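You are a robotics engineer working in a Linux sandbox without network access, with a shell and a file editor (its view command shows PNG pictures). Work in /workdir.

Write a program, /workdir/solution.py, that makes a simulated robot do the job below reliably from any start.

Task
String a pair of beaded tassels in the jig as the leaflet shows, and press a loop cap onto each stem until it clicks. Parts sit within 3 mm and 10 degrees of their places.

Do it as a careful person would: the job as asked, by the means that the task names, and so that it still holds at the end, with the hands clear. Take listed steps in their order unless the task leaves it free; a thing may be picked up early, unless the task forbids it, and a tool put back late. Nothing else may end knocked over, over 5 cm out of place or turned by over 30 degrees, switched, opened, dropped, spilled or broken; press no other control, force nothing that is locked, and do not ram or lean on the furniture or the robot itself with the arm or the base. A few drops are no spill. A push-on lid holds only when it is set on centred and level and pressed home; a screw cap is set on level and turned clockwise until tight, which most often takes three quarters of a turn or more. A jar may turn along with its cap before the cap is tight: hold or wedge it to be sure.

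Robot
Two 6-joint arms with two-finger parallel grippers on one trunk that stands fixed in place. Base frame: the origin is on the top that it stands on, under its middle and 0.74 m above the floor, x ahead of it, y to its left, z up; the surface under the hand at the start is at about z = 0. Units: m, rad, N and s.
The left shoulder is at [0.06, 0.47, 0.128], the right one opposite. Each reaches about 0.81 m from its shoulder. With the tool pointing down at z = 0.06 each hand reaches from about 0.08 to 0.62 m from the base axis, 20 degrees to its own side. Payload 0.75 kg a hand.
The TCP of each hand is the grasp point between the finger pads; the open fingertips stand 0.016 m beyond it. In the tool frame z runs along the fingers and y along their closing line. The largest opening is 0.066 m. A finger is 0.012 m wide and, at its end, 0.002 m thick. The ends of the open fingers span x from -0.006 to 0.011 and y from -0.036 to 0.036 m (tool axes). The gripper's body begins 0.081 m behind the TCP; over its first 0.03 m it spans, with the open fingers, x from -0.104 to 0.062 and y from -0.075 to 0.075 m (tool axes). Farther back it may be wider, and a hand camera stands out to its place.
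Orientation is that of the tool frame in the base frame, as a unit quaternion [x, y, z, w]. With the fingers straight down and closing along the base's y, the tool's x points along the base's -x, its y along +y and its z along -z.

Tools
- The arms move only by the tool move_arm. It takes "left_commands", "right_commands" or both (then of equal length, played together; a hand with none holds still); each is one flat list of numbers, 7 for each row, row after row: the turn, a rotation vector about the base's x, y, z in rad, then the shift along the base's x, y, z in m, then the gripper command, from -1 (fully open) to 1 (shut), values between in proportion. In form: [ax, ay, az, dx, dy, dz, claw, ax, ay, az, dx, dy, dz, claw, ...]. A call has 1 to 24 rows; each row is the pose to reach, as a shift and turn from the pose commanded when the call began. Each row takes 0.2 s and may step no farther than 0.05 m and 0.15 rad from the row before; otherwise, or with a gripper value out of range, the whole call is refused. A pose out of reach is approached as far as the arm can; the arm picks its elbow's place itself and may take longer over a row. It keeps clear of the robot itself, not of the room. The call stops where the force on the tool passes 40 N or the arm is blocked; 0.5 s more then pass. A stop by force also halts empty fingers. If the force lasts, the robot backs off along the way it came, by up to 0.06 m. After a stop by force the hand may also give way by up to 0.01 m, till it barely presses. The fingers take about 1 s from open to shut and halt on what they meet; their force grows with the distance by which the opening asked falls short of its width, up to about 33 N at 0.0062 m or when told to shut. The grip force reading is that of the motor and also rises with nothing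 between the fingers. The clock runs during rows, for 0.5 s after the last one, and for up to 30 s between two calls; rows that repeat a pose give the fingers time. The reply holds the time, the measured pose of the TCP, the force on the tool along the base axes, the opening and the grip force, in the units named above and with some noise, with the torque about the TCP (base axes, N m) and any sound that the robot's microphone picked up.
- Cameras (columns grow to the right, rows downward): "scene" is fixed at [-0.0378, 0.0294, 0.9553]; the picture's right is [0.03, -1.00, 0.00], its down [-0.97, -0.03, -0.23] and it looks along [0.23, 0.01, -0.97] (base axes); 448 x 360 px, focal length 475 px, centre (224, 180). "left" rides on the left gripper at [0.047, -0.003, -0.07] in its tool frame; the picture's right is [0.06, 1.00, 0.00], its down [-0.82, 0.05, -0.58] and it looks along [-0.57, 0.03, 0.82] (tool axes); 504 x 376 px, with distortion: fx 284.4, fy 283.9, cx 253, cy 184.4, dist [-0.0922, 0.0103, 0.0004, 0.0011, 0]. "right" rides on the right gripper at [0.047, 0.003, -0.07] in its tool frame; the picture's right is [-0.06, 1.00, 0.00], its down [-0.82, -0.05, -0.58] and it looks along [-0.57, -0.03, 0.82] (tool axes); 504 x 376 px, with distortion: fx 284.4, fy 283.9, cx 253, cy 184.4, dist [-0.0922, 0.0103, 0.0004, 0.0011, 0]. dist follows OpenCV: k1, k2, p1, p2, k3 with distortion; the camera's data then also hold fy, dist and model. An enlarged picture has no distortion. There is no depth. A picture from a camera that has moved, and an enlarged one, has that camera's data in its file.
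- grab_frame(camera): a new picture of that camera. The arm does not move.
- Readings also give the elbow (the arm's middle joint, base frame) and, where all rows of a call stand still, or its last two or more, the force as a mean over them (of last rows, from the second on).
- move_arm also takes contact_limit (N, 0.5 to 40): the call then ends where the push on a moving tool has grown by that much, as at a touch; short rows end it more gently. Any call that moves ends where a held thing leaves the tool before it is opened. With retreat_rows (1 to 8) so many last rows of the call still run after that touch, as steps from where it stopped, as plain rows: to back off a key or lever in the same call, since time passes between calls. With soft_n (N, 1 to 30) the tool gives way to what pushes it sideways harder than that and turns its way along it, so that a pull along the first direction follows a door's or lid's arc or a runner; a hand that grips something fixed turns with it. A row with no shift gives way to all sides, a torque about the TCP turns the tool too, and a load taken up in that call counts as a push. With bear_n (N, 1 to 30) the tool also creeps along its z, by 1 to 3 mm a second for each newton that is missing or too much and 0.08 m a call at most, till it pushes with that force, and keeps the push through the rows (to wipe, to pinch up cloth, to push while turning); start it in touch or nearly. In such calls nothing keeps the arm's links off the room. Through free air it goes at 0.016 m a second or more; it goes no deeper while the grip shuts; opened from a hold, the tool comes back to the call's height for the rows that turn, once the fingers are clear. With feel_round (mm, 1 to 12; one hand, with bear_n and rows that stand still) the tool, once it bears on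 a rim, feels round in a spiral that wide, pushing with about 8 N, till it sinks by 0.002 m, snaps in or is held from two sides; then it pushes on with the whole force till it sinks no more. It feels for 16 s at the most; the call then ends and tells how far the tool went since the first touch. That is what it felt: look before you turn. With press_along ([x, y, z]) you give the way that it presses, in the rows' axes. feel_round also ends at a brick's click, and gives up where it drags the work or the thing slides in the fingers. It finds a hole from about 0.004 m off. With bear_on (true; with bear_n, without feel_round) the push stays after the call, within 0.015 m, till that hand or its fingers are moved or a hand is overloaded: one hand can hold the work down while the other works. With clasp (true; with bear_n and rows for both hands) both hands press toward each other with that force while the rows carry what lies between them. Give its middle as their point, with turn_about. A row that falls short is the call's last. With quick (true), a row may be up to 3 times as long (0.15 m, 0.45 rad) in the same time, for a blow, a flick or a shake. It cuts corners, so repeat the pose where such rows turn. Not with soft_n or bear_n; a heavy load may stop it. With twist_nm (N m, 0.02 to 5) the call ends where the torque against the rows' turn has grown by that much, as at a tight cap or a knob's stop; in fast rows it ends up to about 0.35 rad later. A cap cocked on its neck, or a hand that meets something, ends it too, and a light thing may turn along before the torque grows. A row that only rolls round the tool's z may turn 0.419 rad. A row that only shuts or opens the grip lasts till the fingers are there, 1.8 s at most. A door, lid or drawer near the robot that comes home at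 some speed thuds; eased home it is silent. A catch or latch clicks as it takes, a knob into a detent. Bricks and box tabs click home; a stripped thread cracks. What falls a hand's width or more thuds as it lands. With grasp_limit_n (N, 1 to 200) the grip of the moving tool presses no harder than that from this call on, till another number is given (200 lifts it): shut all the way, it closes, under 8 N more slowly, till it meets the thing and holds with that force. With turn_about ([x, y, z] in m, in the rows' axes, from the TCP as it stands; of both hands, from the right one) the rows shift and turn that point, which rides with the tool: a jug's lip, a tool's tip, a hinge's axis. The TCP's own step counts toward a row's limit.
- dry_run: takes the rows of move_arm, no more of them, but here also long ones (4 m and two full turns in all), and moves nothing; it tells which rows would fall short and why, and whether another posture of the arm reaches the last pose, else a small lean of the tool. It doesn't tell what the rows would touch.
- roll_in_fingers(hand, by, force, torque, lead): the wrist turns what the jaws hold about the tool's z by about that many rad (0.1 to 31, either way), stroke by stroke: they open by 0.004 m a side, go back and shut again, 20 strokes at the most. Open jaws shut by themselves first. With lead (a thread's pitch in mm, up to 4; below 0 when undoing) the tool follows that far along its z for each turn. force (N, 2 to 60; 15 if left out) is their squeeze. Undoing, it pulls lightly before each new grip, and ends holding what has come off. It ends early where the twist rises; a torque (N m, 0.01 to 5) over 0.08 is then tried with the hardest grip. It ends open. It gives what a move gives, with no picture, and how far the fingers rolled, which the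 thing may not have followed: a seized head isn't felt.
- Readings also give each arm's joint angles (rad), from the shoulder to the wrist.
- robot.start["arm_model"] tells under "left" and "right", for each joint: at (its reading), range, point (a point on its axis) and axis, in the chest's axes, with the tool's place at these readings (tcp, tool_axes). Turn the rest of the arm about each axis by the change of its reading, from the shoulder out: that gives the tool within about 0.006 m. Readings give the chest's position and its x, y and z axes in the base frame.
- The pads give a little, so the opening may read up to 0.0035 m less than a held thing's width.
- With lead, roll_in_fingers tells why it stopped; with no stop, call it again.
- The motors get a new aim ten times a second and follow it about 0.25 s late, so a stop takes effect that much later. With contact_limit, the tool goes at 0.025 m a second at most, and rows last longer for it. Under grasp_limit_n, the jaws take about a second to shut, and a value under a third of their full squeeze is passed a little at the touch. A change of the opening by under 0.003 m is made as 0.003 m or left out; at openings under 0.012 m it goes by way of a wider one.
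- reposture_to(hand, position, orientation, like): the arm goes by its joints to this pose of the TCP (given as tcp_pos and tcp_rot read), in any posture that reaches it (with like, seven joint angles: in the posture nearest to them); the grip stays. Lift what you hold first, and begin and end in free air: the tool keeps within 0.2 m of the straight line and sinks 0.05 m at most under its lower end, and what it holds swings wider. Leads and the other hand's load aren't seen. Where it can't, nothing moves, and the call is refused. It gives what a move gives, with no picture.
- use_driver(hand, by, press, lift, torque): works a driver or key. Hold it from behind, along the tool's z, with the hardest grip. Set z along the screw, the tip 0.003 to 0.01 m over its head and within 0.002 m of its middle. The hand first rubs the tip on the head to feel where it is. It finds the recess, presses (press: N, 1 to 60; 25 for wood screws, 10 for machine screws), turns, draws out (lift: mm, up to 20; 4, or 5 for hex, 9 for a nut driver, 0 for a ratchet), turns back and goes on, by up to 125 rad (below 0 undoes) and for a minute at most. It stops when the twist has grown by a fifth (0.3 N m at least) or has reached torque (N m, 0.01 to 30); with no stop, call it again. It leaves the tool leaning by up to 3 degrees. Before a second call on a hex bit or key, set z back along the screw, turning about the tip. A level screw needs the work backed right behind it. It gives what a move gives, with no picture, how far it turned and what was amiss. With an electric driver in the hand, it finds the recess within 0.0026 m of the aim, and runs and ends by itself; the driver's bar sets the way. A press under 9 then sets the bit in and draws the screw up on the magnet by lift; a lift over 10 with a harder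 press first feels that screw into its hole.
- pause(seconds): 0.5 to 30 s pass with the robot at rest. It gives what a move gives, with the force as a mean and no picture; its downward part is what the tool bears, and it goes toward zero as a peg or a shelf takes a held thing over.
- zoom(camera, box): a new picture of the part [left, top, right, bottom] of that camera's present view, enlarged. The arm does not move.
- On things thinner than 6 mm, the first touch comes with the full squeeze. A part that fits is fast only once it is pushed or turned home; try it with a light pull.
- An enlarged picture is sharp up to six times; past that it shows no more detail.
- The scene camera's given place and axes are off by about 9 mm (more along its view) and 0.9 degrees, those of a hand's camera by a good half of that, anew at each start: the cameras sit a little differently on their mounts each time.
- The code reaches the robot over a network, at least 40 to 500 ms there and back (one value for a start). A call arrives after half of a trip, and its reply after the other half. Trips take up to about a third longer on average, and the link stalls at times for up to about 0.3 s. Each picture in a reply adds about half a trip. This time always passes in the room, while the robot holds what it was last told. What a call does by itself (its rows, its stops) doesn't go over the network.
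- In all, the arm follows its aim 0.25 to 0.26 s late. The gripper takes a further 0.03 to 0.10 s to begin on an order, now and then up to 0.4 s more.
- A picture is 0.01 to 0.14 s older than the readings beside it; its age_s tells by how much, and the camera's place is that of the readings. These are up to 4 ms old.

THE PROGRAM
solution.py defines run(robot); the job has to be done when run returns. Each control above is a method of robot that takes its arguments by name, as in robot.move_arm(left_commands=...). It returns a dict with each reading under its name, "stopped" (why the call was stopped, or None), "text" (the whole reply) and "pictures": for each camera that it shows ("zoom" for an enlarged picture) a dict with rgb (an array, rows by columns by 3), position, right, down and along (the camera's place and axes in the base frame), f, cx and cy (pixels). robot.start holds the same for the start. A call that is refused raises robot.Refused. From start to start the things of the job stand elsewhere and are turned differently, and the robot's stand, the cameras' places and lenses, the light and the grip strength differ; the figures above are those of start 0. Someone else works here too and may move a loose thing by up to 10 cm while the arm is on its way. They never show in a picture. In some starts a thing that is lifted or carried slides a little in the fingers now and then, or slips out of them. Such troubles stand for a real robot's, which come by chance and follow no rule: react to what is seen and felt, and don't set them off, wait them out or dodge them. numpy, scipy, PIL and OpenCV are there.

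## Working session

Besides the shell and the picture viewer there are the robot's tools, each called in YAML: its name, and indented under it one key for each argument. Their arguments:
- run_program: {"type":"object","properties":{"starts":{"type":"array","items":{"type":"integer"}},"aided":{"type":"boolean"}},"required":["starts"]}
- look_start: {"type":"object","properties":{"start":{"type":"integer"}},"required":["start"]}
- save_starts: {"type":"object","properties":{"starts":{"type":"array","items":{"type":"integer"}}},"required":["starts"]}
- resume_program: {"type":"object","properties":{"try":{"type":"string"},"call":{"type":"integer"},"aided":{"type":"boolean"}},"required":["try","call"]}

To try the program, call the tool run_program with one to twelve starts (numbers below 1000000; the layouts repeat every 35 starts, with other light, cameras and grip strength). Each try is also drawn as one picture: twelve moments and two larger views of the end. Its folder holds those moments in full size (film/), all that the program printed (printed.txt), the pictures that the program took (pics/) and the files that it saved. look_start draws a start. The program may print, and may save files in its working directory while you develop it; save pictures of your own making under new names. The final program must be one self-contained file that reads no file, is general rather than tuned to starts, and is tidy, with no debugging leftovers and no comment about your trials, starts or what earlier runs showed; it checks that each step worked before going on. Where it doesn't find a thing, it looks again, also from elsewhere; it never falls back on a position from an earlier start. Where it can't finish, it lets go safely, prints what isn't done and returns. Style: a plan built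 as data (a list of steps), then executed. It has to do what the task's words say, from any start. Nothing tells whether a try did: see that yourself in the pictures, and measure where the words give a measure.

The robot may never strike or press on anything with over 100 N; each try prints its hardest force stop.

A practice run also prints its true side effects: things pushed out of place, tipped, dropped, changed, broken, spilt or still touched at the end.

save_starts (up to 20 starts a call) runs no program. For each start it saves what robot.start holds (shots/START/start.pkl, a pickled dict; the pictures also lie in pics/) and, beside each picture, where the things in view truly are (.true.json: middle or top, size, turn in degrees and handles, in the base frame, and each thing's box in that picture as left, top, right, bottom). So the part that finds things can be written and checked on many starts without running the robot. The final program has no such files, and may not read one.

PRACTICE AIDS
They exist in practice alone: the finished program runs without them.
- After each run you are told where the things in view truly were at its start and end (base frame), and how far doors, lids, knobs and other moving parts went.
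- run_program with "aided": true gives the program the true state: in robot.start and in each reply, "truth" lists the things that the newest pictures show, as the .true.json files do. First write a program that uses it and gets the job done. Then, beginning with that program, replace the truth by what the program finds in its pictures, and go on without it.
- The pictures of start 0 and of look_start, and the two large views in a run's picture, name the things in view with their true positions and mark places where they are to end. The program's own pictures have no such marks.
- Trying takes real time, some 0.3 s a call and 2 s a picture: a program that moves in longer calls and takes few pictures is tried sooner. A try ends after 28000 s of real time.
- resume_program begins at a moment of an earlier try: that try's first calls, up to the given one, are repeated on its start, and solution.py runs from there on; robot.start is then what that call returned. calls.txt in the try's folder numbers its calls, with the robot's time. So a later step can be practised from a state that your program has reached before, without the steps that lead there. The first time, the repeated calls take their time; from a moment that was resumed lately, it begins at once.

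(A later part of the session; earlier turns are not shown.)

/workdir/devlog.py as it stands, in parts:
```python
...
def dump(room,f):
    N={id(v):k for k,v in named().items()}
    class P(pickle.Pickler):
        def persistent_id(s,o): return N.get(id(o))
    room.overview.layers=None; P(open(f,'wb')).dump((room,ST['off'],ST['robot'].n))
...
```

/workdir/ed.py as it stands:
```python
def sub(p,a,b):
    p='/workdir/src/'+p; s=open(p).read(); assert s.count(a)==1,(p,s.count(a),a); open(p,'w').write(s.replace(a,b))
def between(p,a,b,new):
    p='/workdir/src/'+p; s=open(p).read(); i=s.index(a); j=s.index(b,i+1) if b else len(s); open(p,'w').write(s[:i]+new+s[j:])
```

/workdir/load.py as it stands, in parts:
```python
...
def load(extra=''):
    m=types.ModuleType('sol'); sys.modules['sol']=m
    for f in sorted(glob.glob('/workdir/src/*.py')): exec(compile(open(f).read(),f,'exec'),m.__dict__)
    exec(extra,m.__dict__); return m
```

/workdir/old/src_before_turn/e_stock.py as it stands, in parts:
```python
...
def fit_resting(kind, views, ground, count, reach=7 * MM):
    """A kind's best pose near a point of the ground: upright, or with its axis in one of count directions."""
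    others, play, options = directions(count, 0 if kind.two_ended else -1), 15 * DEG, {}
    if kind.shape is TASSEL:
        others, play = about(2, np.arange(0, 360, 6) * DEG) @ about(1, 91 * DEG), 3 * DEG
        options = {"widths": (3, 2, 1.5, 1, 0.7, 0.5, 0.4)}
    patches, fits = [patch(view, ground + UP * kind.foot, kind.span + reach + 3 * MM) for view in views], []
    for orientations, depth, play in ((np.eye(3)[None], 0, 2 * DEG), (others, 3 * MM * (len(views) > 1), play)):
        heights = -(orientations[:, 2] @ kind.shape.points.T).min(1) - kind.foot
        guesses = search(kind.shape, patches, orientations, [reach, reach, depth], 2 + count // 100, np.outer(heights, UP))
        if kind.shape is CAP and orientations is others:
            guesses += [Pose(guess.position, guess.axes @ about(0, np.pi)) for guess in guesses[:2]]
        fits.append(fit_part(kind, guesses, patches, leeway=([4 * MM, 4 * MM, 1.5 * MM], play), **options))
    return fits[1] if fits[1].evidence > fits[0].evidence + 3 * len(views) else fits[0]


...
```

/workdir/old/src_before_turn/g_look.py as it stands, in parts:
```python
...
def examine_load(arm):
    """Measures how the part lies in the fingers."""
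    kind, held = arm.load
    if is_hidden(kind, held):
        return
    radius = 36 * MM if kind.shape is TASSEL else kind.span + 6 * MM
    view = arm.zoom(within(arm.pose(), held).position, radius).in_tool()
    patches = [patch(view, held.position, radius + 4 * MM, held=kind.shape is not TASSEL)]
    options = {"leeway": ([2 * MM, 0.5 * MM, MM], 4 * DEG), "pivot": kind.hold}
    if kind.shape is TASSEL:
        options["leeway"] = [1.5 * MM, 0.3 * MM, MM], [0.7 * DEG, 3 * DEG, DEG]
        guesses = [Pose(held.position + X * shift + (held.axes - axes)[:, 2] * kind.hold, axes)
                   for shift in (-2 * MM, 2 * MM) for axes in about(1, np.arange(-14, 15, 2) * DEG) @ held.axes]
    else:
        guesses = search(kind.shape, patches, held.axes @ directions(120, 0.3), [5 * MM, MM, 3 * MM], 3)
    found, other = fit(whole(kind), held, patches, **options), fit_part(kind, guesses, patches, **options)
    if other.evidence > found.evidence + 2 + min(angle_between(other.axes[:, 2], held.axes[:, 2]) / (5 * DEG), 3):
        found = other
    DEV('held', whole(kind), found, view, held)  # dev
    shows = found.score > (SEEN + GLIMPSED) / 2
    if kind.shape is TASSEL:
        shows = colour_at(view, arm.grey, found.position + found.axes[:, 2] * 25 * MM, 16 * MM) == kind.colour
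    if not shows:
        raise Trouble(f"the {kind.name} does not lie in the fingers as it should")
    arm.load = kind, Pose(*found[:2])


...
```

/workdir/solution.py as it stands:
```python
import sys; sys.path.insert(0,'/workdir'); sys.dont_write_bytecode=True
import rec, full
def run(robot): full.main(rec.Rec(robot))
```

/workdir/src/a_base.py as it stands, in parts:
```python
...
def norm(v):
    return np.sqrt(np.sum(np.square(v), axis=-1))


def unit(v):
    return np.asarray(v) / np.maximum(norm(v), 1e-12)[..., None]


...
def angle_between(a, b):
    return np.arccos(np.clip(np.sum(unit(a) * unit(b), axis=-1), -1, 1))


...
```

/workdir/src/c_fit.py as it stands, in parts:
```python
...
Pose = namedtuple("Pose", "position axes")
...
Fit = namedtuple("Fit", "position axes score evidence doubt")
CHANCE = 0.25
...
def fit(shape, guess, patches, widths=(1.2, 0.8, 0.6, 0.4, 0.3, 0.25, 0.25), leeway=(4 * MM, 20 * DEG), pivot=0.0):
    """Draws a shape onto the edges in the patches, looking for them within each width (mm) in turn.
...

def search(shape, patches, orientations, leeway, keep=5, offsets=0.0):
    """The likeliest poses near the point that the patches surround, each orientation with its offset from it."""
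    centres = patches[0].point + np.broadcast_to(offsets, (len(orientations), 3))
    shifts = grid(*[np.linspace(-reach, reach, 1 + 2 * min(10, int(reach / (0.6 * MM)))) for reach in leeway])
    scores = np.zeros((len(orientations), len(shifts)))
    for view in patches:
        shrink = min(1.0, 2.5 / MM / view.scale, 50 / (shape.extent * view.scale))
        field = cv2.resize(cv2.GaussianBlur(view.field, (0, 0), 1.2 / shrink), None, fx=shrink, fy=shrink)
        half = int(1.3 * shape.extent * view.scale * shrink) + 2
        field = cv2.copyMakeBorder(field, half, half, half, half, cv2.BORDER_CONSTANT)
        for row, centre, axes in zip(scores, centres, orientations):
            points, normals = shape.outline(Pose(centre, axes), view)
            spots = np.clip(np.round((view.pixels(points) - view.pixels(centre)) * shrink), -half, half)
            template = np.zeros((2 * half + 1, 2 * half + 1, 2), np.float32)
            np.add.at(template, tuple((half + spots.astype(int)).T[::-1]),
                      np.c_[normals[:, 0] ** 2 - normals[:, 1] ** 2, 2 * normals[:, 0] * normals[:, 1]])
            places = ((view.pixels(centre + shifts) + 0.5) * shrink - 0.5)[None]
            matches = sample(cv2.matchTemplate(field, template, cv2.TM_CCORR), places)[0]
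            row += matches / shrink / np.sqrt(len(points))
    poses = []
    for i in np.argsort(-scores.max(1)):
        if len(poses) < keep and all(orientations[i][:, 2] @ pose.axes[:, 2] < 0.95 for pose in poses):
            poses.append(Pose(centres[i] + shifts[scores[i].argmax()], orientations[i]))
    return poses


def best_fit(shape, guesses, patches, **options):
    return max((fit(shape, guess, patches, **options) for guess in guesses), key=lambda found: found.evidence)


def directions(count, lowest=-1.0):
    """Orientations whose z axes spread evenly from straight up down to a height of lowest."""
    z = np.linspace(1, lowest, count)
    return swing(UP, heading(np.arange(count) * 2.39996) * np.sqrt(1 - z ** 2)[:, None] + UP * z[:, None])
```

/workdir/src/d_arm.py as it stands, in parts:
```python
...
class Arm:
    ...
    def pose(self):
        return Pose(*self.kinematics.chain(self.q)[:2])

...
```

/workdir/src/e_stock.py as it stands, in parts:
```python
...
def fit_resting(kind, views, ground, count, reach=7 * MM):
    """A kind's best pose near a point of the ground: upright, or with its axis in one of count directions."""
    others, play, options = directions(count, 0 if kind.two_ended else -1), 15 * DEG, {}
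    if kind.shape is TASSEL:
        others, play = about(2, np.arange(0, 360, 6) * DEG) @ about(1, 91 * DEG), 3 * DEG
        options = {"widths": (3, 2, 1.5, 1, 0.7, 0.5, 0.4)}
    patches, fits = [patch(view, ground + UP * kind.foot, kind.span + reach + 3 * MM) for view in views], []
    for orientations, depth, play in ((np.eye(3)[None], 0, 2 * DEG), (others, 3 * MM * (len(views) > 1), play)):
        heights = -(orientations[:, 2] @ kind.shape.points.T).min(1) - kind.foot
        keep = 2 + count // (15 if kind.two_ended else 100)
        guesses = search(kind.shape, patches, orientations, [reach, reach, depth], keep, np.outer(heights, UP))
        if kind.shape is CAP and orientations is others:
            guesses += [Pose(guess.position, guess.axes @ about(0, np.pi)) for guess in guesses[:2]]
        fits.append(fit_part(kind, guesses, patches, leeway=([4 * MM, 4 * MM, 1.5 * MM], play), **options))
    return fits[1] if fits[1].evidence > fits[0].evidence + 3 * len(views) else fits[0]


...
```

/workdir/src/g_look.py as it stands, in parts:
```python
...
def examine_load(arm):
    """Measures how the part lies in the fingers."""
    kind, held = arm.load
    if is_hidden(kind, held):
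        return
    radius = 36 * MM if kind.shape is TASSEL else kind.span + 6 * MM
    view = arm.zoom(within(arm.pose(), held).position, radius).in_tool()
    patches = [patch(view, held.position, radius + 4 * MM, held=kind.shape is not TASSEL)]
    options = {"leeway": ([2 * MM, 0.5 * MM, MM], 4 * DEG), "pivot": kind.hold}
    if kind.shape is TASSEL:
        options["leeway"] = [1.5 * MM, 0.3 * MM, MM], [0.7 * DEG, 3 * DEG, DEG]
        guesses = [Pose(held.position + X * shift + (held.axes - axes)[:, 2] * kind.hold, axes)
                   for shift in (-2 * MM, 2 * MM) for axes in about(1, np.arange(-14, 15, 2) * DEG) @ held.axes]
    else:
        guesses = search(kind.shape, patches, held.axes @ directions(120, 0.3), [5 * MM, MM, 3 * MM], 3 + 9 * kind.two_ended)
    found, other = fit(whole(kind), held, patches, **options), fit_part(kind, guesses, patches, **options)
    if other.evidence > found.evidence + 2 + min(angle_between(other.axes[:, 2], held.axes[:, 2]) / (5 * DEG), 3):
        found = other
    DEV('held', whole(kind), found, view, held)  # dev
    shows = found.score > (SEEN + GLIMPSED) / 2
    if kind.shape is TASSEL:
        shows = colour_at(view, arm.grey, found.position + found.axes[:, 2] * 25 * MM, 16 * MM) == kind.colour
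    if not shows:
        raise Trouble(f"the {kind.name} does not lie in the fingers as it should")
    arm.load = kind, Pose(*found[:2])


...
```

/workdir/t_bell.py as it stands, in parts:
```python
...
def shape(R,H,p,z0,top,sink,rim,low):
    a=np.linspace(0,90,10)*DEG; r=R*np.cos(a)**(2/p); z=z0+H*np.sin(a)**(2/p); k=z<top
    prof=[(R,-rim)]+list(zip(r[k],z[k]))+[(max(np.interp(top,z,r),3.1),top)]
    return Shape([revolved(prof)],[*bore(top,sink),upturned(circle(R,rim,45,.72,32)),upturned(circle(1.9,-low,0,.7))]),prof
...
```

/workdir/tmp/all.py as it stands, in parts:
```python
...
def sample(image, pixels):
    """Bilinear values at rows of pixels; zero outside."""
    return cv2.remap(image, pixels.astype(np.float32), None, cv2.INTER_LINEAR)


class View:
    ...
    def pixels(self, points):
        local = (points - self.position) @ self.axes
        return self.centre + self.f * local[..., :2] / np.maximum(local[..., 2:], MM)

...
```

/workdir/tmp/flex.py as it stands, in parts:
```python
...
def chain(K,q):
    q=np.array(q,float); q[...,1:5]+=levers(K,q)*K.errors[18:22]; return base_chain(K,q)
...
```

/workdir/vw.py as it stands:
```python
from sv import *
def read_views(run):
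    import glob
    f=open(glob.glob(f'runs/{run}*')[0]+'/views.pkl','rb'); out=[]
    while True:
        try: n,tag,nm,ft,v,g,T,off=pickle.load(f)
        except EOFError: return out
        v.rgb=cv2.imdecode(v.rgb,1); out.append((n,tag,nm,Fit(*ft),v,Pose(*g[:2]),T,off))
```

View /workdir/tmp/m.png

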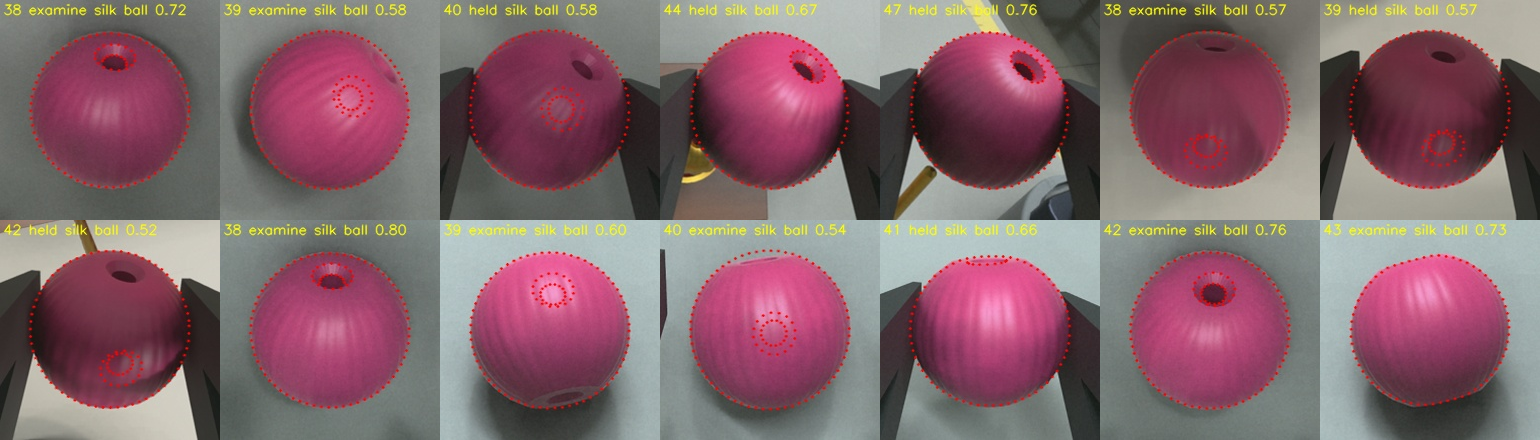

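```bash
cd /workdir && cat > tmp/e.py <<'E'
import ed
ed.sub('c_fit.py',"""def directions(count, lowest=-1.0):""",'''def search_rims(shape, found, patches, keep=4):
    """Poses of a bead, with its middle where it was found, that are turned so that its rims show best."""
    orientations, scores = found.axes @ directions(4000, 0), 0
    points, tangents, normals = (shape.edges[:, i:i + 3] @ orientations.transpose(0, 2, 1) for i in (0, 3, 6))
    for view in patches:
        middle, blur = fit(shape, found, [view], (0.6, 0.4, 0.3)).position, max(0.3 * MM * view.scale, 0.8)
        x, y = np.moveaxis(unit(tangents @ view.axes[:, :2]), -1, 0)
        field = sample(cv2.GaussianBlur(view.field, (0, 0), blur) * blur * 2.5, view.pixels(middle + points))
        likeness = field[..., 0] * (y * y - x * x) - field[..., 1] * 2 * x * y
        scores += np.sum((likeness - CHANCE / 2) * (normals @ unit(view.position - middle) > shape.edges[:, 9]), 1)
    return [Pose(found.position, orientations[i]) for i in distinct(orientations, scores, keep)]


def directions(count, lowest=-1.0):''')
ed.sub('c_fit.py',"""    poses = []
    for i in np.argsort(-scores.max(1)):
        if len(poses) < keep and all(orientations[i][:, 2] @ pose.axes[:, 2] < 0.95 for pose in poses):
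            poses.append(Pose(centres[i] + shifts[scores[i].argmax()], orientations[i]))
    return poses
""","""    return [Pose(centres[i] + shifts[scores[i].argmax()], orientations[i])
            for i in distinct(orientations, scores.max(1), keep)]
""")
ed.sub('c_fit.py',"""def search(shape, patches,""",'''def distinct(orientations, scores, keep):
    """The rows of the best few orientations whose z axes lie well apart."""
    rows = []
    for i in np.argsort(-scores):
        if len(rows) < keep and all(orientations[i][:, 2] @ orientations[j][:, 2] < 0.95 for j in rows):
            rows.append(i)
    return rows


def search(shape, patches,''')
ed.sub('e_stock.py',"""        keep = 2 + count // (15 if kind.two_ended else 100)
        guesses = search(kind.shape, patches, orientations, [reach, reach, depth], keep, np.outer(heights, UP))
""","""        guesses = search(kind.shape, patches, orientations, [reach, reach, depth], 2 + count // 100, np.outer(heights, UP))
        if kind.two_ended and orientations is others:
            guesses += search_rims(kind.shape, best_fit(kind.shape, guesses, patches), patches)
""")
ed.sub('g_look.py',"""[5 * MM, MM, 3 * MM], 3 + 9 * kind.two_ended)
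""","""[5 * MM, MM, 3 * MM], 3)
    if kind.two_ended:
        guesses += search_rims(kind.shape, best_fit(kind.shape, guesses, patches, **options), patches)
""")
E
PYTHONPATH=. python3 tmp/e.py && cat > tmp/mkround.py <<'E'
from vw import *
import glob
D=[]
for d in sorted(glob.glob('runs/02[23]_*')+glob.glob('runs/03[45]_*')):
    seq=[]
    for n,tag,nm,f,v,g,T,off in read_views(d[5:]):
        if nm not in('silk ball','pearl') or tag=='target' or f.score<.36: seq=[]; continue
        p=f.position
        if tag=='held':
            tcp,tool=v.kinematics.chain(v.q)[:2]; p=tcp+tool@p
        t=[t for t in T if 'centre' in t and norm(np.array(t['centre'])+off-p)<.011 and nm[:4] in t['name']]
        v.rgb=cv2.imencode('.png',v.rgb)[1]
        if len(t)!=1: seq=[]; continue
        if tag=='examine':
            seq=[x for x in seq if norm(x[1]-p)<.01][-2:]+[(v,p)]
            D.append((d[5:],n,tag,nm,t[0]['tilt'],tuple(f),tuple(g),[x[0] for x in seq]))
        else:
            seq=[]; D.append((d[5:],n,tag,nm,t[0]['tilt'],tuple(f),tuple(g),[v]))
pickle.dump(D,open('tmp/round.pkl','wb')); print(len(D))
E
PYTHONPATH=.:$PYTHONPATH python3 tmp/mkround.py && cat > tmp/tround.py <<'E'
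from vw import *
import sys,time,types,sol
sol.DEV=lambda *a:None
D=pickle.load(open('tmp/round.pkl','rb')); part=int(sys.argv[1]); mode=sys.argv[2]
fold=lambda t:min(t,180-t)
out=[]; t0=time.time()
for k,(run,n,tag,nm,tilt,f,g,vs) in enumerate(D):
    f,g,kind=Fit(*f),Pose(*g),KINDS[nm]
    if tag!=mode: continue
    if tag=='examine' and fold(tilt)<10 and k%4: continue
    if tag=='held' and angle_between(f.axes[:,2],-UP)<35*DEG and fold(tilt)<30 and k%8: continue
    if (k//8)%2!=part: continue
    vs=[copy.copy(v) for v in vs]
    for v in vs: v.rgb=cv2.imdecode(v.rgb,1)
    if tag=='examine':
        ground=f.position*[1,1,0]+UP*(8*MM if f.position[2]>kind.foot+5*MM else 0)
        new=fit_resting(kind,vs,ground,300); R=np.eye(3)
    else:
        v=vs[0]; R=v.kinematics.chain(v.q).tool
        arm=types.SimpleNamespace(load=(kind,g),zoom=lambda *a:v,pose=lambda:Pose(0*X,np.eye(3)))
        try: examine_load(arm)
        except Trouble: print('trouble',run,n); continue
        new=arm.load[1]
    a,b=(fold(angle_between(R@x.axes[:,2],UP)/DEG) for x in (f,new))
    out.append((run,n,nm,len(vs),fold(tilt),round(a),round(b)))
    if abs(b-fold(tilt))>6 or abs(a-fold(tilt))>6: print(*out[-1],'BAD' if abs(b-fold(tilt))>6 else '')
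A=np.array([o[4:] for o in out]); print(len(A),'old bad',(np.abs(A[:,1]-A[:,0])>6).sum(),'new bad',(np.abs(A[:,2]-A[:,0])>6).sum(),time.time()-t0)
E
cat > tmp/two.sh <<'E'
cd /workdir; s=$1; shift; export PYTHONPATH=.:$PYTHONPATH OMP_NUM_THREADS=1
python3 $s 0 "$@" > tmp/o0.txt 2>&1 & python3 $s 1 "$@" > tmp/o1.txt 2>&1; wait; cat tmp/o0.txt tmp/o1.txt
E
sh tmp/two.sh tmp/tround.py examine
```

```text
839
035_start121 39 silk ball 2 81 5 82 
035_start121 40 silk ball 3 81 1 82 
035_start131 47 silk ball 2 81 3 2 BAD
035_start131 48 silk ball 3 81 0 1 BAD
48 old bad 4 new bad 2 135.61140155792236
034_start16 6 silk ball 3 81 81 32 BAD
035_start105 39 silk ball 2 81 32 81 
035_start119 38 silk ball 1 81 1 83 
50 old bad 2 new bad 1 148.18451571464539
```

```bash
cd /workdir && ls && wc -l src/*.py && cat mk.sh
```

```text
__pycache__
an.py
an2.py
an3.py
calls.py
dev.py
devlog.py
ed.py
exp1.py
exp2.py
exp3.py
exp4.py
exp5.py
exp7.py
exp8.py
exp9.py
full.py
kin.py
load.py
mk.sh
mk_near.py
mont.py
near.py
old
opt_survey.py
pics
plot_lay.py
rec.py
rep.py
res.py
runs
seg.sh
sfm.py
shots
show.sh
solution.py
src
start0
sv.py
t_bell.py
t_big.py
t_cal.py
t_col.py
t_det.py
t_err.py
t_fing.py
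t_fit.py
t_fr.py
t_fr2.py
t_grip.py
t_ht.py
t_k.py
t_mc.py
t_moved.py
t_near.py
t_ov.py
t_plan.py
t_rep.py
t_rod.py
t_scene.py
t_shape.py
t_shots.py
t_st.py
t_tas.py
t_tip.py
t_touch.py
t_x.py
tab.py
tmp
viz.py
vw.py
    83 src/a_base.py
   168 src/b_kin.py
   130 src/c_cal.py
   192 src/c_fit.py
   111 src/c_things.py
   172 src/c_u_scene.py
   172 src/d_arm.py
    94 src/e_room.py
   246 src/e_stock.py
   185 src/f_grasp.py
   157 src/g_look.py
   231 src/h_skills.py
    78 src/i_cap.py
    95 src/j_job.py
  2114 total
cat > /workdir/solution.py <<F
import sys; sys.path.insert(0,'/workdir'); sys.dont_write_bytecode=True
import rec, $1
def run(robot): $1.main(rec.Rec(robot))
F
```

```bash
cd /workdir && cat src/a_base.py src/b_kin.py src/c_cal.py
```

```text
"""Strings a pair of beaded tassels in the jig and presses a loop cap onto each stem."""
import contextlib
import copy
import itertools
from collections import namedtuple

import cv2
import numpy as np
from scipy import ndimage
from scipy.sparse.csgraph import dijkstra
from scipy.spatial.transform import Rotation

MM = 0.001
DEG = np.pi / 180
X, Y, UP = np.eye(3)
HANDS = ("left", "right")


class Trouble(Exception):
    """A step did not go as it should."""


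class Halt(Trouble):
    """A move through free air did not get to its end."""


# What may cut a step short: a mishap in the room, or pictures in which there is nothing to reckon with.
MISHAPS = (Trouble, ArithmeticError, LookupError, ValueError, cv2.error)


# ---------------------------------------------------------------- geometry

def norm(v):
    return np.sqrt(np.sum(np.square(v), axis=-1))


def unit(v):
    return np.asarray(v) / np.maximum(norm(v), 1e-12)[..., None]


def turn(vector):
    """Rotation matrix of a rotation vector, or a stack of them."""
    vector = np.asarray(vector, float)
    return Rotation.from_rotvec(vector.reshape(-1, 3)).as_matrix().reshape(vector.shape + (3,))


def turn_of(matrix):
    """Rotation vector of a rotation matrix."""
    return Rotation.from_matrix(matrix).as_rotvec()


def about(axis, angle):
    """Rotation matrices about the base's x (0), y (1) or z (2)."""
    i, j = (axis + 1) % 3, (axis + 2) % 3
    matrix = np.zeros(np.shape(angle) + (3, 3))
    matrix[..., axis, axis] = 1
    matrix[..., i, i] = matrix[..., j, j] = np.cos(angle)
    matrix[..., j, i] = np.sin(angle)
    matrix[..., i, j] = -matrix[..., j, i]
    return matrix


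def swing(start, end):
    """The least rotation that takes one direction to another."""
    return turn(unit(np.cross(start, end) + 1e-9 * X) * angle_between(start, end)[..., None])


def angle_between(a, b):
    return np.arccos(np.clip(np.sum(unit(a) * unit(b), axis=-1), -1, 1))


def heading(angle):
    return np.stack([np.cos(angle), np.sin(angle), np.zeros_like(angle)], -1)


def tool_axes(yaw, pitch=0.0, roll=0.0):
    """Fingers down, camera on the side away from yaw; a positive pitch lifts the camera's side."""
    return about(2, yaw) @ about(1, pitch) @ about(0, roll) @ np.diag([-1.0, 1, -1])


def grid(*ranges):
    """Every combination of the values, one a row."""
    return np.stack(np.meshgrid(*ranges, indexing="ij"), -1).reshape(-1, len(ranges))


# ---------------------------------------------------------------- arm model

JOINTS = [0, 1, 3, 4, 5, 6]
# Errors of an arm's readings: joint zeros, base turn and shift, camera turn and shift.
ERROR_SPREAD = np.repeat([0.01, 0.04, 0.008, 0.005, 0.007, 0.004], 3)
Chain = namedtuple("Chain", "tcp tool elbow wrist axes")


class Kinematics:
    """One arm: where its motors say it is, and where that truly is."""

    def __init__(self, start, hand):
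        model = start["arm_model"][hand]
        points = np.array(model["point"])[JOINTS] + start["chest position"]
        tcp = np.add(model["tcp"], start["chest position"])
        tool = Rotation.from_matrix(np.array(model["tool_axes"]).T).as_matrix()
        self.limits = np.array(model["range"])[JOINTS]
        self.shoulder = points[1]
        forward, bone = unit(np.cross(model["axis"][1], UP)), points[2] - points[1]
        self.upper_arm = np.array([bone @ forward, 0, bone[2]]) @ about(1, model["at"][1])
        self.forearm, self.hand = norm(points[4] - points[2]), norm(tcp - points[4])
        position, axes = camera_pose(start["pictures"][hand])
        self.mount = (position - tcp) @ tool, tool.T @ axes
        self.errors = np.zeros(len(ERROR_SPREAD))

    def read_chain(self, q):
        """The arm as its motors tell it, for one posture or a stack of them."""
        links = [about(2, -q[..., 0])]
        for i, (axis, sense) in enumerate([(1, 1), (1, 1), (2, -1), (1, 1), (2, -1)], 1):
            links.append(links[-1] @ about(axis, sense * q[..., i]))
        elbow = self.shoulder + links[1] @ self.upper_arm
        wrist = elbow + links[2][..., 2] * self.forearm
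        axes = [-links[0][..., 2], links[1][..., 1], links[2][..., 1],
                -links[3][..., 2], links[4][..., 1], -links[5][..., 2]]
        return Chain(wrist + links[5][..., 2] * self.hand, links[5], elbow, wrist, np.stack(axes, -2))

    def read_posture(self, tcp, tool):
        """Inverse of read_chain, with the elbow up; out of reach, the arm is stretched."""
        x, y, z = np.moveaxis(tcp - tool[..., 2] * self.hand - self.shoulder, -1, 0)
        out, upper = np.hypot(x, y), norm(self.upper_arm)
        crook = np.arctan2(self.upper_arm[0], self.upper_arm[2])
        cosine = (out ** 2 + z ** 2 - upper ** 2 - self.forearm ** 2) / (2 * upper * self.forearm)
        bend = np.arccos(np.clip(cosine, -1, 1))
        rise = np.arctan2(out, z) - np.arctan2(self.forearm * np.sin(bend), upper + self.forearm * np.cos(bend))
        m = about(1, -rise - bend) @ about(2, -np.arctan2(y, x)) @ tool
        return np.stack([-np.arctan2(y, x), rise - crook, bend + crook,
                         -np.arctan2(m[..., 1, 2], m[..., 0, 2]), np.arccos(np.clip(m[..., 2, 2], -1, 1)),
                         -np.arctan2(m[..., 2, 1], -m[..., 2, 0])], -1)

    def base(self):
        lean = turn(self.errors[6:9])
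        return lean, self.shoulder + self.errors[9:12] - lean @ self.shoulder

    def chain(self, q):
        """The arm as it truly is."""
        (lean, shift), read = self.base(), self.read_chain(q + self.errors[:6])
        tcp, elbow, wrist = (point @ lean.T + shift for point in (read.tcp, read.elbow, read.wrist))
        return Chain(tcp, lean @ read.tool, elbow, wrist, read.axes @ lean.T)

    def posture(self, tcp, tool):
        """Joint readings that truly put the tool at a pose."""
        lean, shift = self.base()
        return self.read_posture((tcp - shift) @ lean, lean.T @ tool) - self.errors[:6]

    def carry(self, rotation, shift):
        """Expresses the arm in another frame."""
        lean = rotation @ self.base()[0]
        self.errors[9:12] = rotation @ (self.shoulder + self.errors[9:12]) + shift - self.shoulder
        self.errors[6:9] = turn_of(lean)

    def camera_in_tool(self):
        return self.mount[0] + self.errors[15:18], turn(self.errors[12:15]) @ self.mount[1]

    def camera_twists(self, q):
        """Turn and shift of the camera for a unit of each error."""
        chain, none, each = self.chain(q), np.zeros((3, 3)), np.eye(3)
        position = chain.tcp + chain.tool @ self.camera_in_tool()[0]
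        pivots = np.array([self.shoulder] * 2 + [chain.elbow] + [chain.wrist] * 3)
        return np.vstack([np.c_[chain.axes, np.cross(chain.axes, position - pivots)],
                          np.c_[each, np.cross(each, position - self.shoulder)], np.c_[none, each],
                          np.c_[chain.tool.T, none], np.c_[none, chain.tool.T]])


# ---------------------------------------------------------------- pictures

# Corners of a finger in the tool's axes, y counted outward from half the opening; the tip first.
FINGER = np.array([(8.7, 0, 15.3), (-1, 0, 16), (8.7, 1.7, 15.3), (-1, 1.7, 16), (-29, 6, -50), (22, 5, -40),
                   (-26, 26, -42), (19, 23, -32), (30, 6, -50), (30, 28, -50), (-29, 28, -55)]) * MM


def finger_points(corners, side, opening):
    return (corners + Y * opening / 2) * [1, side, 1]


def camera_pose(picture):
    axes = np.c_[picture["right"], picture["down"], picture["along"]]
    return np.array(picture["position"], float), Rotation.from_matrix(axes).as_matrix()


def sample(image, pixels):
    """Bilinear values at rows of pixels; zero outside."""
    return cv2.remap(image, pixels.astype(np.float32), None, cv2.INTER_LINEAR)


class View:
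    """A picture of a hand's camera, free of distortion, with the camera's true pose."""

    def __init__(self, picture, kinematics, opening):
        self.kinematics, self.opening = kinematics, opening
        self.rgb, self.f = np.ascontiguousarray(picture["rgb"]), float(picture["f"])
        self.centre = np.array([picture["cx"], picture["cy"]]) - 0.5
        if picture.get("dist") is not None:
            lens = self.lens()
            lens[1, 1] = picture.get("fy", self.f)
            maps = cv2.initUndistortRectifyMap(lens, np.array(picture["dist"], float), None, self.lens(),
                                               self.rgb.shape[1::-1], cv2.CV_32FC1)
            self.rgb = cv2.remap(self.rgb, *maps, cv2.INTER_CUBIC, borderMode=cv2.BORDER_REPLICATE)
        position, axes = camera_pose(picture)
        tool = axes @ kinematics.mount[1].T
        self.q = kinematics.read_posture(position - tool @ kinematics.mount[0], tool)
        self.place()

    def place(self):
        self.tcp, self.tool = self.kinematics.chain(self.q)[:2]
        position, axes = self.kinematics.camera_in_tool()
        self.position, self.axes = self.tcp + self.tool @ position, self.tool @ axes

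    def in_tool(self):
        """The same view with the tool's axes as its frame."""
        view = copy.copy(self)
        view.tcp, view.tool = np.zeros(3), np.eye(3)
        view.position, view.axes = self.kinematics.camera_in_tool()
        return view

    def lens(self):
        return np.array([[self.f, 0, self.centre[0]], [0, self.f, self.centre[1]], [0, 0, 1]])

    def depth(self, points):
        return (points - self.position) @ self.axes[:, 2]

    def pixels(self, points):
        local = (points - self.position) @ self.axes
        return self.centre + self.f * local[..., :2] / np.maximum(local[..., 2:], MM)

    def rays(self, pixels):
        flat = (np.asarray(pixels, float) - self.centre) / self.f
        return unit(np.concatenate([flat, np.ones_like(flat[..., :1])], -1) @ self.axes.T)

    def shift_rates(self, points):
        """Pixels that each point moves for a unit of shift along x, y and z."""
        local = (points - self.position) @ self.axes
        rates = self.axes.T[:2] - local[:, :2, None] / local[:, 2:, None] * self.axes[:, 2]
        return rates * self.f / local[:, 2:, None]

    def free(self, margin):
        """1 where no finger hides the picture."""
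        mask = np.ones(self.rgb.shape[:2], np.uint8)
        for side in (-1, 1):
            corners = self.pixels(self.tcp + finger_points(FINGER, side, self.opening) @ self.tool.T)
            hull = cv2.convexHull(np.round(corners).astype(np.int32))
            cv2.fillConvexPoly(mask, hull, 0)
            cv2.polylines(mask, [hull], True, 0, 1 + int(2 * margin * self.f / 0.09))
        return mask

    def shows(self, points, margin=2 * MM):
        return sample(self.free(margin), self.pixels(np.reshape(points, (1, -1, 3))))[0] > 0


# ---------------------------------------------------------------- calibration

def picture_features(view):
    grey = cv2.cvtColor(view.rgb, cv2.COLOR_RGB2GRAY)
    sift = cv2.SIFT_create(700, contrastThreshold=0.015, enable_precise_upscale=True)
    keys, codes = sift.detectAndCompute(grey, view.free(5 * MM))
    if len(keys) < 2:
        return np.zeros((0, 2)), np.zeros((0, 128), np.float32)
    return np.array([key.pt for key in keys]), np.sqrt(codes / codes.sum(1, keepdims=True))


def matched_features(views):
    """Rows of: first view, its feature, second view, its feature. Also each view's features."""
    features = [picture_features(view) for view in views]
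    matches = []
    for i, j in itertools.combinations(range(len(views)), 2):
        likeness = features[i][1] @ features[j][1].T
        if min(likeness.shape) < 2:
            continue
        best, top = likeness.argmax(1), np.partition(likeness, -2, axis=1)
        mutual = likeness.argmax(0)[best] == np.arange(len(best))
        matches += [(i, k, j, best[k])
                    for k in np.flatnonzero(mutual & (1 - top[:, -1] < 0.6 * (1 - top[:, -2])))]
    return np.array(matches), [spots for spots, _ in features]


def feature_tracks(matches, spots):
    """Joins matches into tracks; gives the track, the view and the pixel of each sighting."""
    group = {}
    for i, a, j, b in matches:
        joined = group.get((i, a), {(i, a)}) | group.get((j, b), {(j, b)})
        if len({view for view, _ in joined}) == len(joined):
            group.update(dict.fromkeys(joined, joined))
    tracks = {id(members): members for members in group.values()}.values()
    rows = np.array([(n, i, *spots[i][k]) for n, track in enumerate(tracks) for i, k in track])
    return rows[:, 0].astype(int), rows[:, 1].astype(int), rows[:, 2:]


def sum_by(index, values, count):
    total = np.zeros((count,) + values.shape[1:])
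    np.add.at(total, index, values)
    return total


def find_fingertips(views):
    """Rows of a view, a fingertip in the tool's axes and its pixel, from views of one camera."""
    grey = np.percentile([view.rgb.mean(2) for view in views], 85, axis=0).astype(np.float32)
    view, found = views[0], []
    for side in (-1, 1):
        tip = finger_points(FINGER[0], side, view.opening)
        left, top = np.round(view.pixels(view.tcp + view.tool @ tip)).astype(int) - 45
        around = grey[top:top + 90, left:left + 90]
        rows, columns = np.nonzero(around < np.percentile(around, [2, 90]).mean())
        corner = np.argmin(rows + 0.6 * side * columns)
        guess = np.float32([[[left + columns[corner], top + rows[corner]]]])
        found.append((view, tip, cv2.cornerSubPix(grey, guess, (7, 7), (-1, -1), (3, 30, 0.01))[0, 0]))
    return found


def adjust(arms, views, track, seen_in, pixel, tolerance, fingertips):
    """One step of bundle adjustment over the errors of both arms.

    Returns the points and the misfit of each sighting in pixels, both before the step."""
    count, size = track.max() + 1, len(ERROR_SPREAD)
    members = [np.flatnonzero(seen_in == i) for i in range(len(views))]
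    rays, origins = np.zeros((len(track), 3)), np.zeros((len(track), 3))
    for view, rows in zip(views, members):
        rays[rows], origins[rows] = view.rays(pixel[rows]), view.position
    off = np.eye(3) - rays[:, :, None] * rays[:, None, :]
    points = np.linalg.solve(sum_by(track, off, count) + 1e-9 * np.eye(3),
                             sum_by(track, off @ origins[..., None], count))[..., 0]
    misfit, by_point = np.zeros((len(track), 2)), np.zeros((len(track), 2, 3))
    by_error = np.zeros((len(track), 2, 2 * size))
    for view, rows in zip(views, members):
        seen = points[track[rows]]
        ahead = (view.depth(seen) > 0.1) & (view.depth(seen) < 1.0)
        misfit[rows] = np.where(ahead[:, None], view.pixels(seen) - pixel[rows], 1e3)
        by_point[rows] = view.shift_rates(seen) * ahead[:, None, None]
        twists = view.kinematics.camera_twists(view.q)
        motion = np.cross(twists[:, :3], (seen - view.position)[:, None]) + twists[:, 3:]
        first = arms.index(view.kinematics) * size
        by_error[rows, :, first:first + size] = -by_point[rows] @ motion.transpose(0, 2, 1)
    worst = np.zeros(count)
    np.maximum.at(worst, track, norm(misfit))
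    weight = (1 / (1 + (worst[track] / tolerance) ** 2) / max(0.5, tolerance / 2))[:, None, None]
    by_point, by_error = by_point * weight, by_error * weight
    weighted, transposed = misfit[..., None] * weight, by_point.transpose(0, 2, 1)
    loose = np.linalg.inv(sum_by(track, transposed @ by_point, count) + np.eye(3))
    by_error -= by_point @ (loose @ sum_by(track, transposed @ by_error, count))[track]
    rows, values = [by_error.reshape(-1, 2 * size)], [weighted.ravel()]
    for n, arm in enumerate(arms):
        block = np.eye(2 * size)[n * size:(n + 1) * size]
        rows.append(block / ERROR_SPREAD[:, None])
        values.append(arm.errors / ERROR_SPREAD)
    for view, in_tool, found in fingertips:
        tip = (view.tcp + view.tool @ in_tool)[None]
        twists = view.kinematics.camera_twists(view.q)[12:18]
        motion = np.cross(twists[:, :3], tip - view.position) + twists[:, 3:]
        first = arms.index(view.kinematics) * size + 12
        rows.append(np.zeros((2, 2 * size)))
        rows[-1][:, first:first + 6] = -3 * view.shift_rates(tip)[0] @ motion.T
        values.append(3 * (view.pixels(tip)[0] - found))
    rows, values = np.vstack(rows), np.concatenate(values)
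    step = np.linalg.solve(rows.T @ rows, -rows.T @ values)
    for n, arm in enumerate(arms):
        arm.errors += step[n * size:(n + 1) * size]
    for view in views:
        view.place()
    return points, norm(misfit)


def calibrate(arms, views):
    """Finds the errors of the arms' readings from features that several views share.

    Returns the features' places and how many sightings of each arm agree with the result."""
    fingertips = [tip for arm in arms for tip in find_fingertips([v for v in views if v.kinematics is arm])]
    matches, spots = matched_features(views)
    track, seen_in = np.repeat(np.arange(len(matches)), 2), matches[:, [0, 2]].ravel()
    pixel = np.array([spots[i][k] for i, k in matches.reshape(-1, 2)])
    for tolerance in (20, 12, 8, 5, 3, 2, 1.5, 1):
        _, misfit = adjust(arms, views, track, seen_in, pixel, tolerance, fingertips)
    track, seen_in, pixel = feature_tracks(matches[misfit.reshape(-1, 2).max(1) < 1.5], spots)
    for tolerance in (2, 1, 0.8, 0.8, 0.8):
        points, misfit = adjust(arms, views, track, seen_in, pixel, tolerance, fingertips)
    good = misfit < 1
    agreeing = [sum(good[seen_in == i].sum() for i, view in enumerate(views) if view.kinematics is arm)
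                for arm in arms]
    return points[np.bincount(track, good) >= 3], agreeing
```

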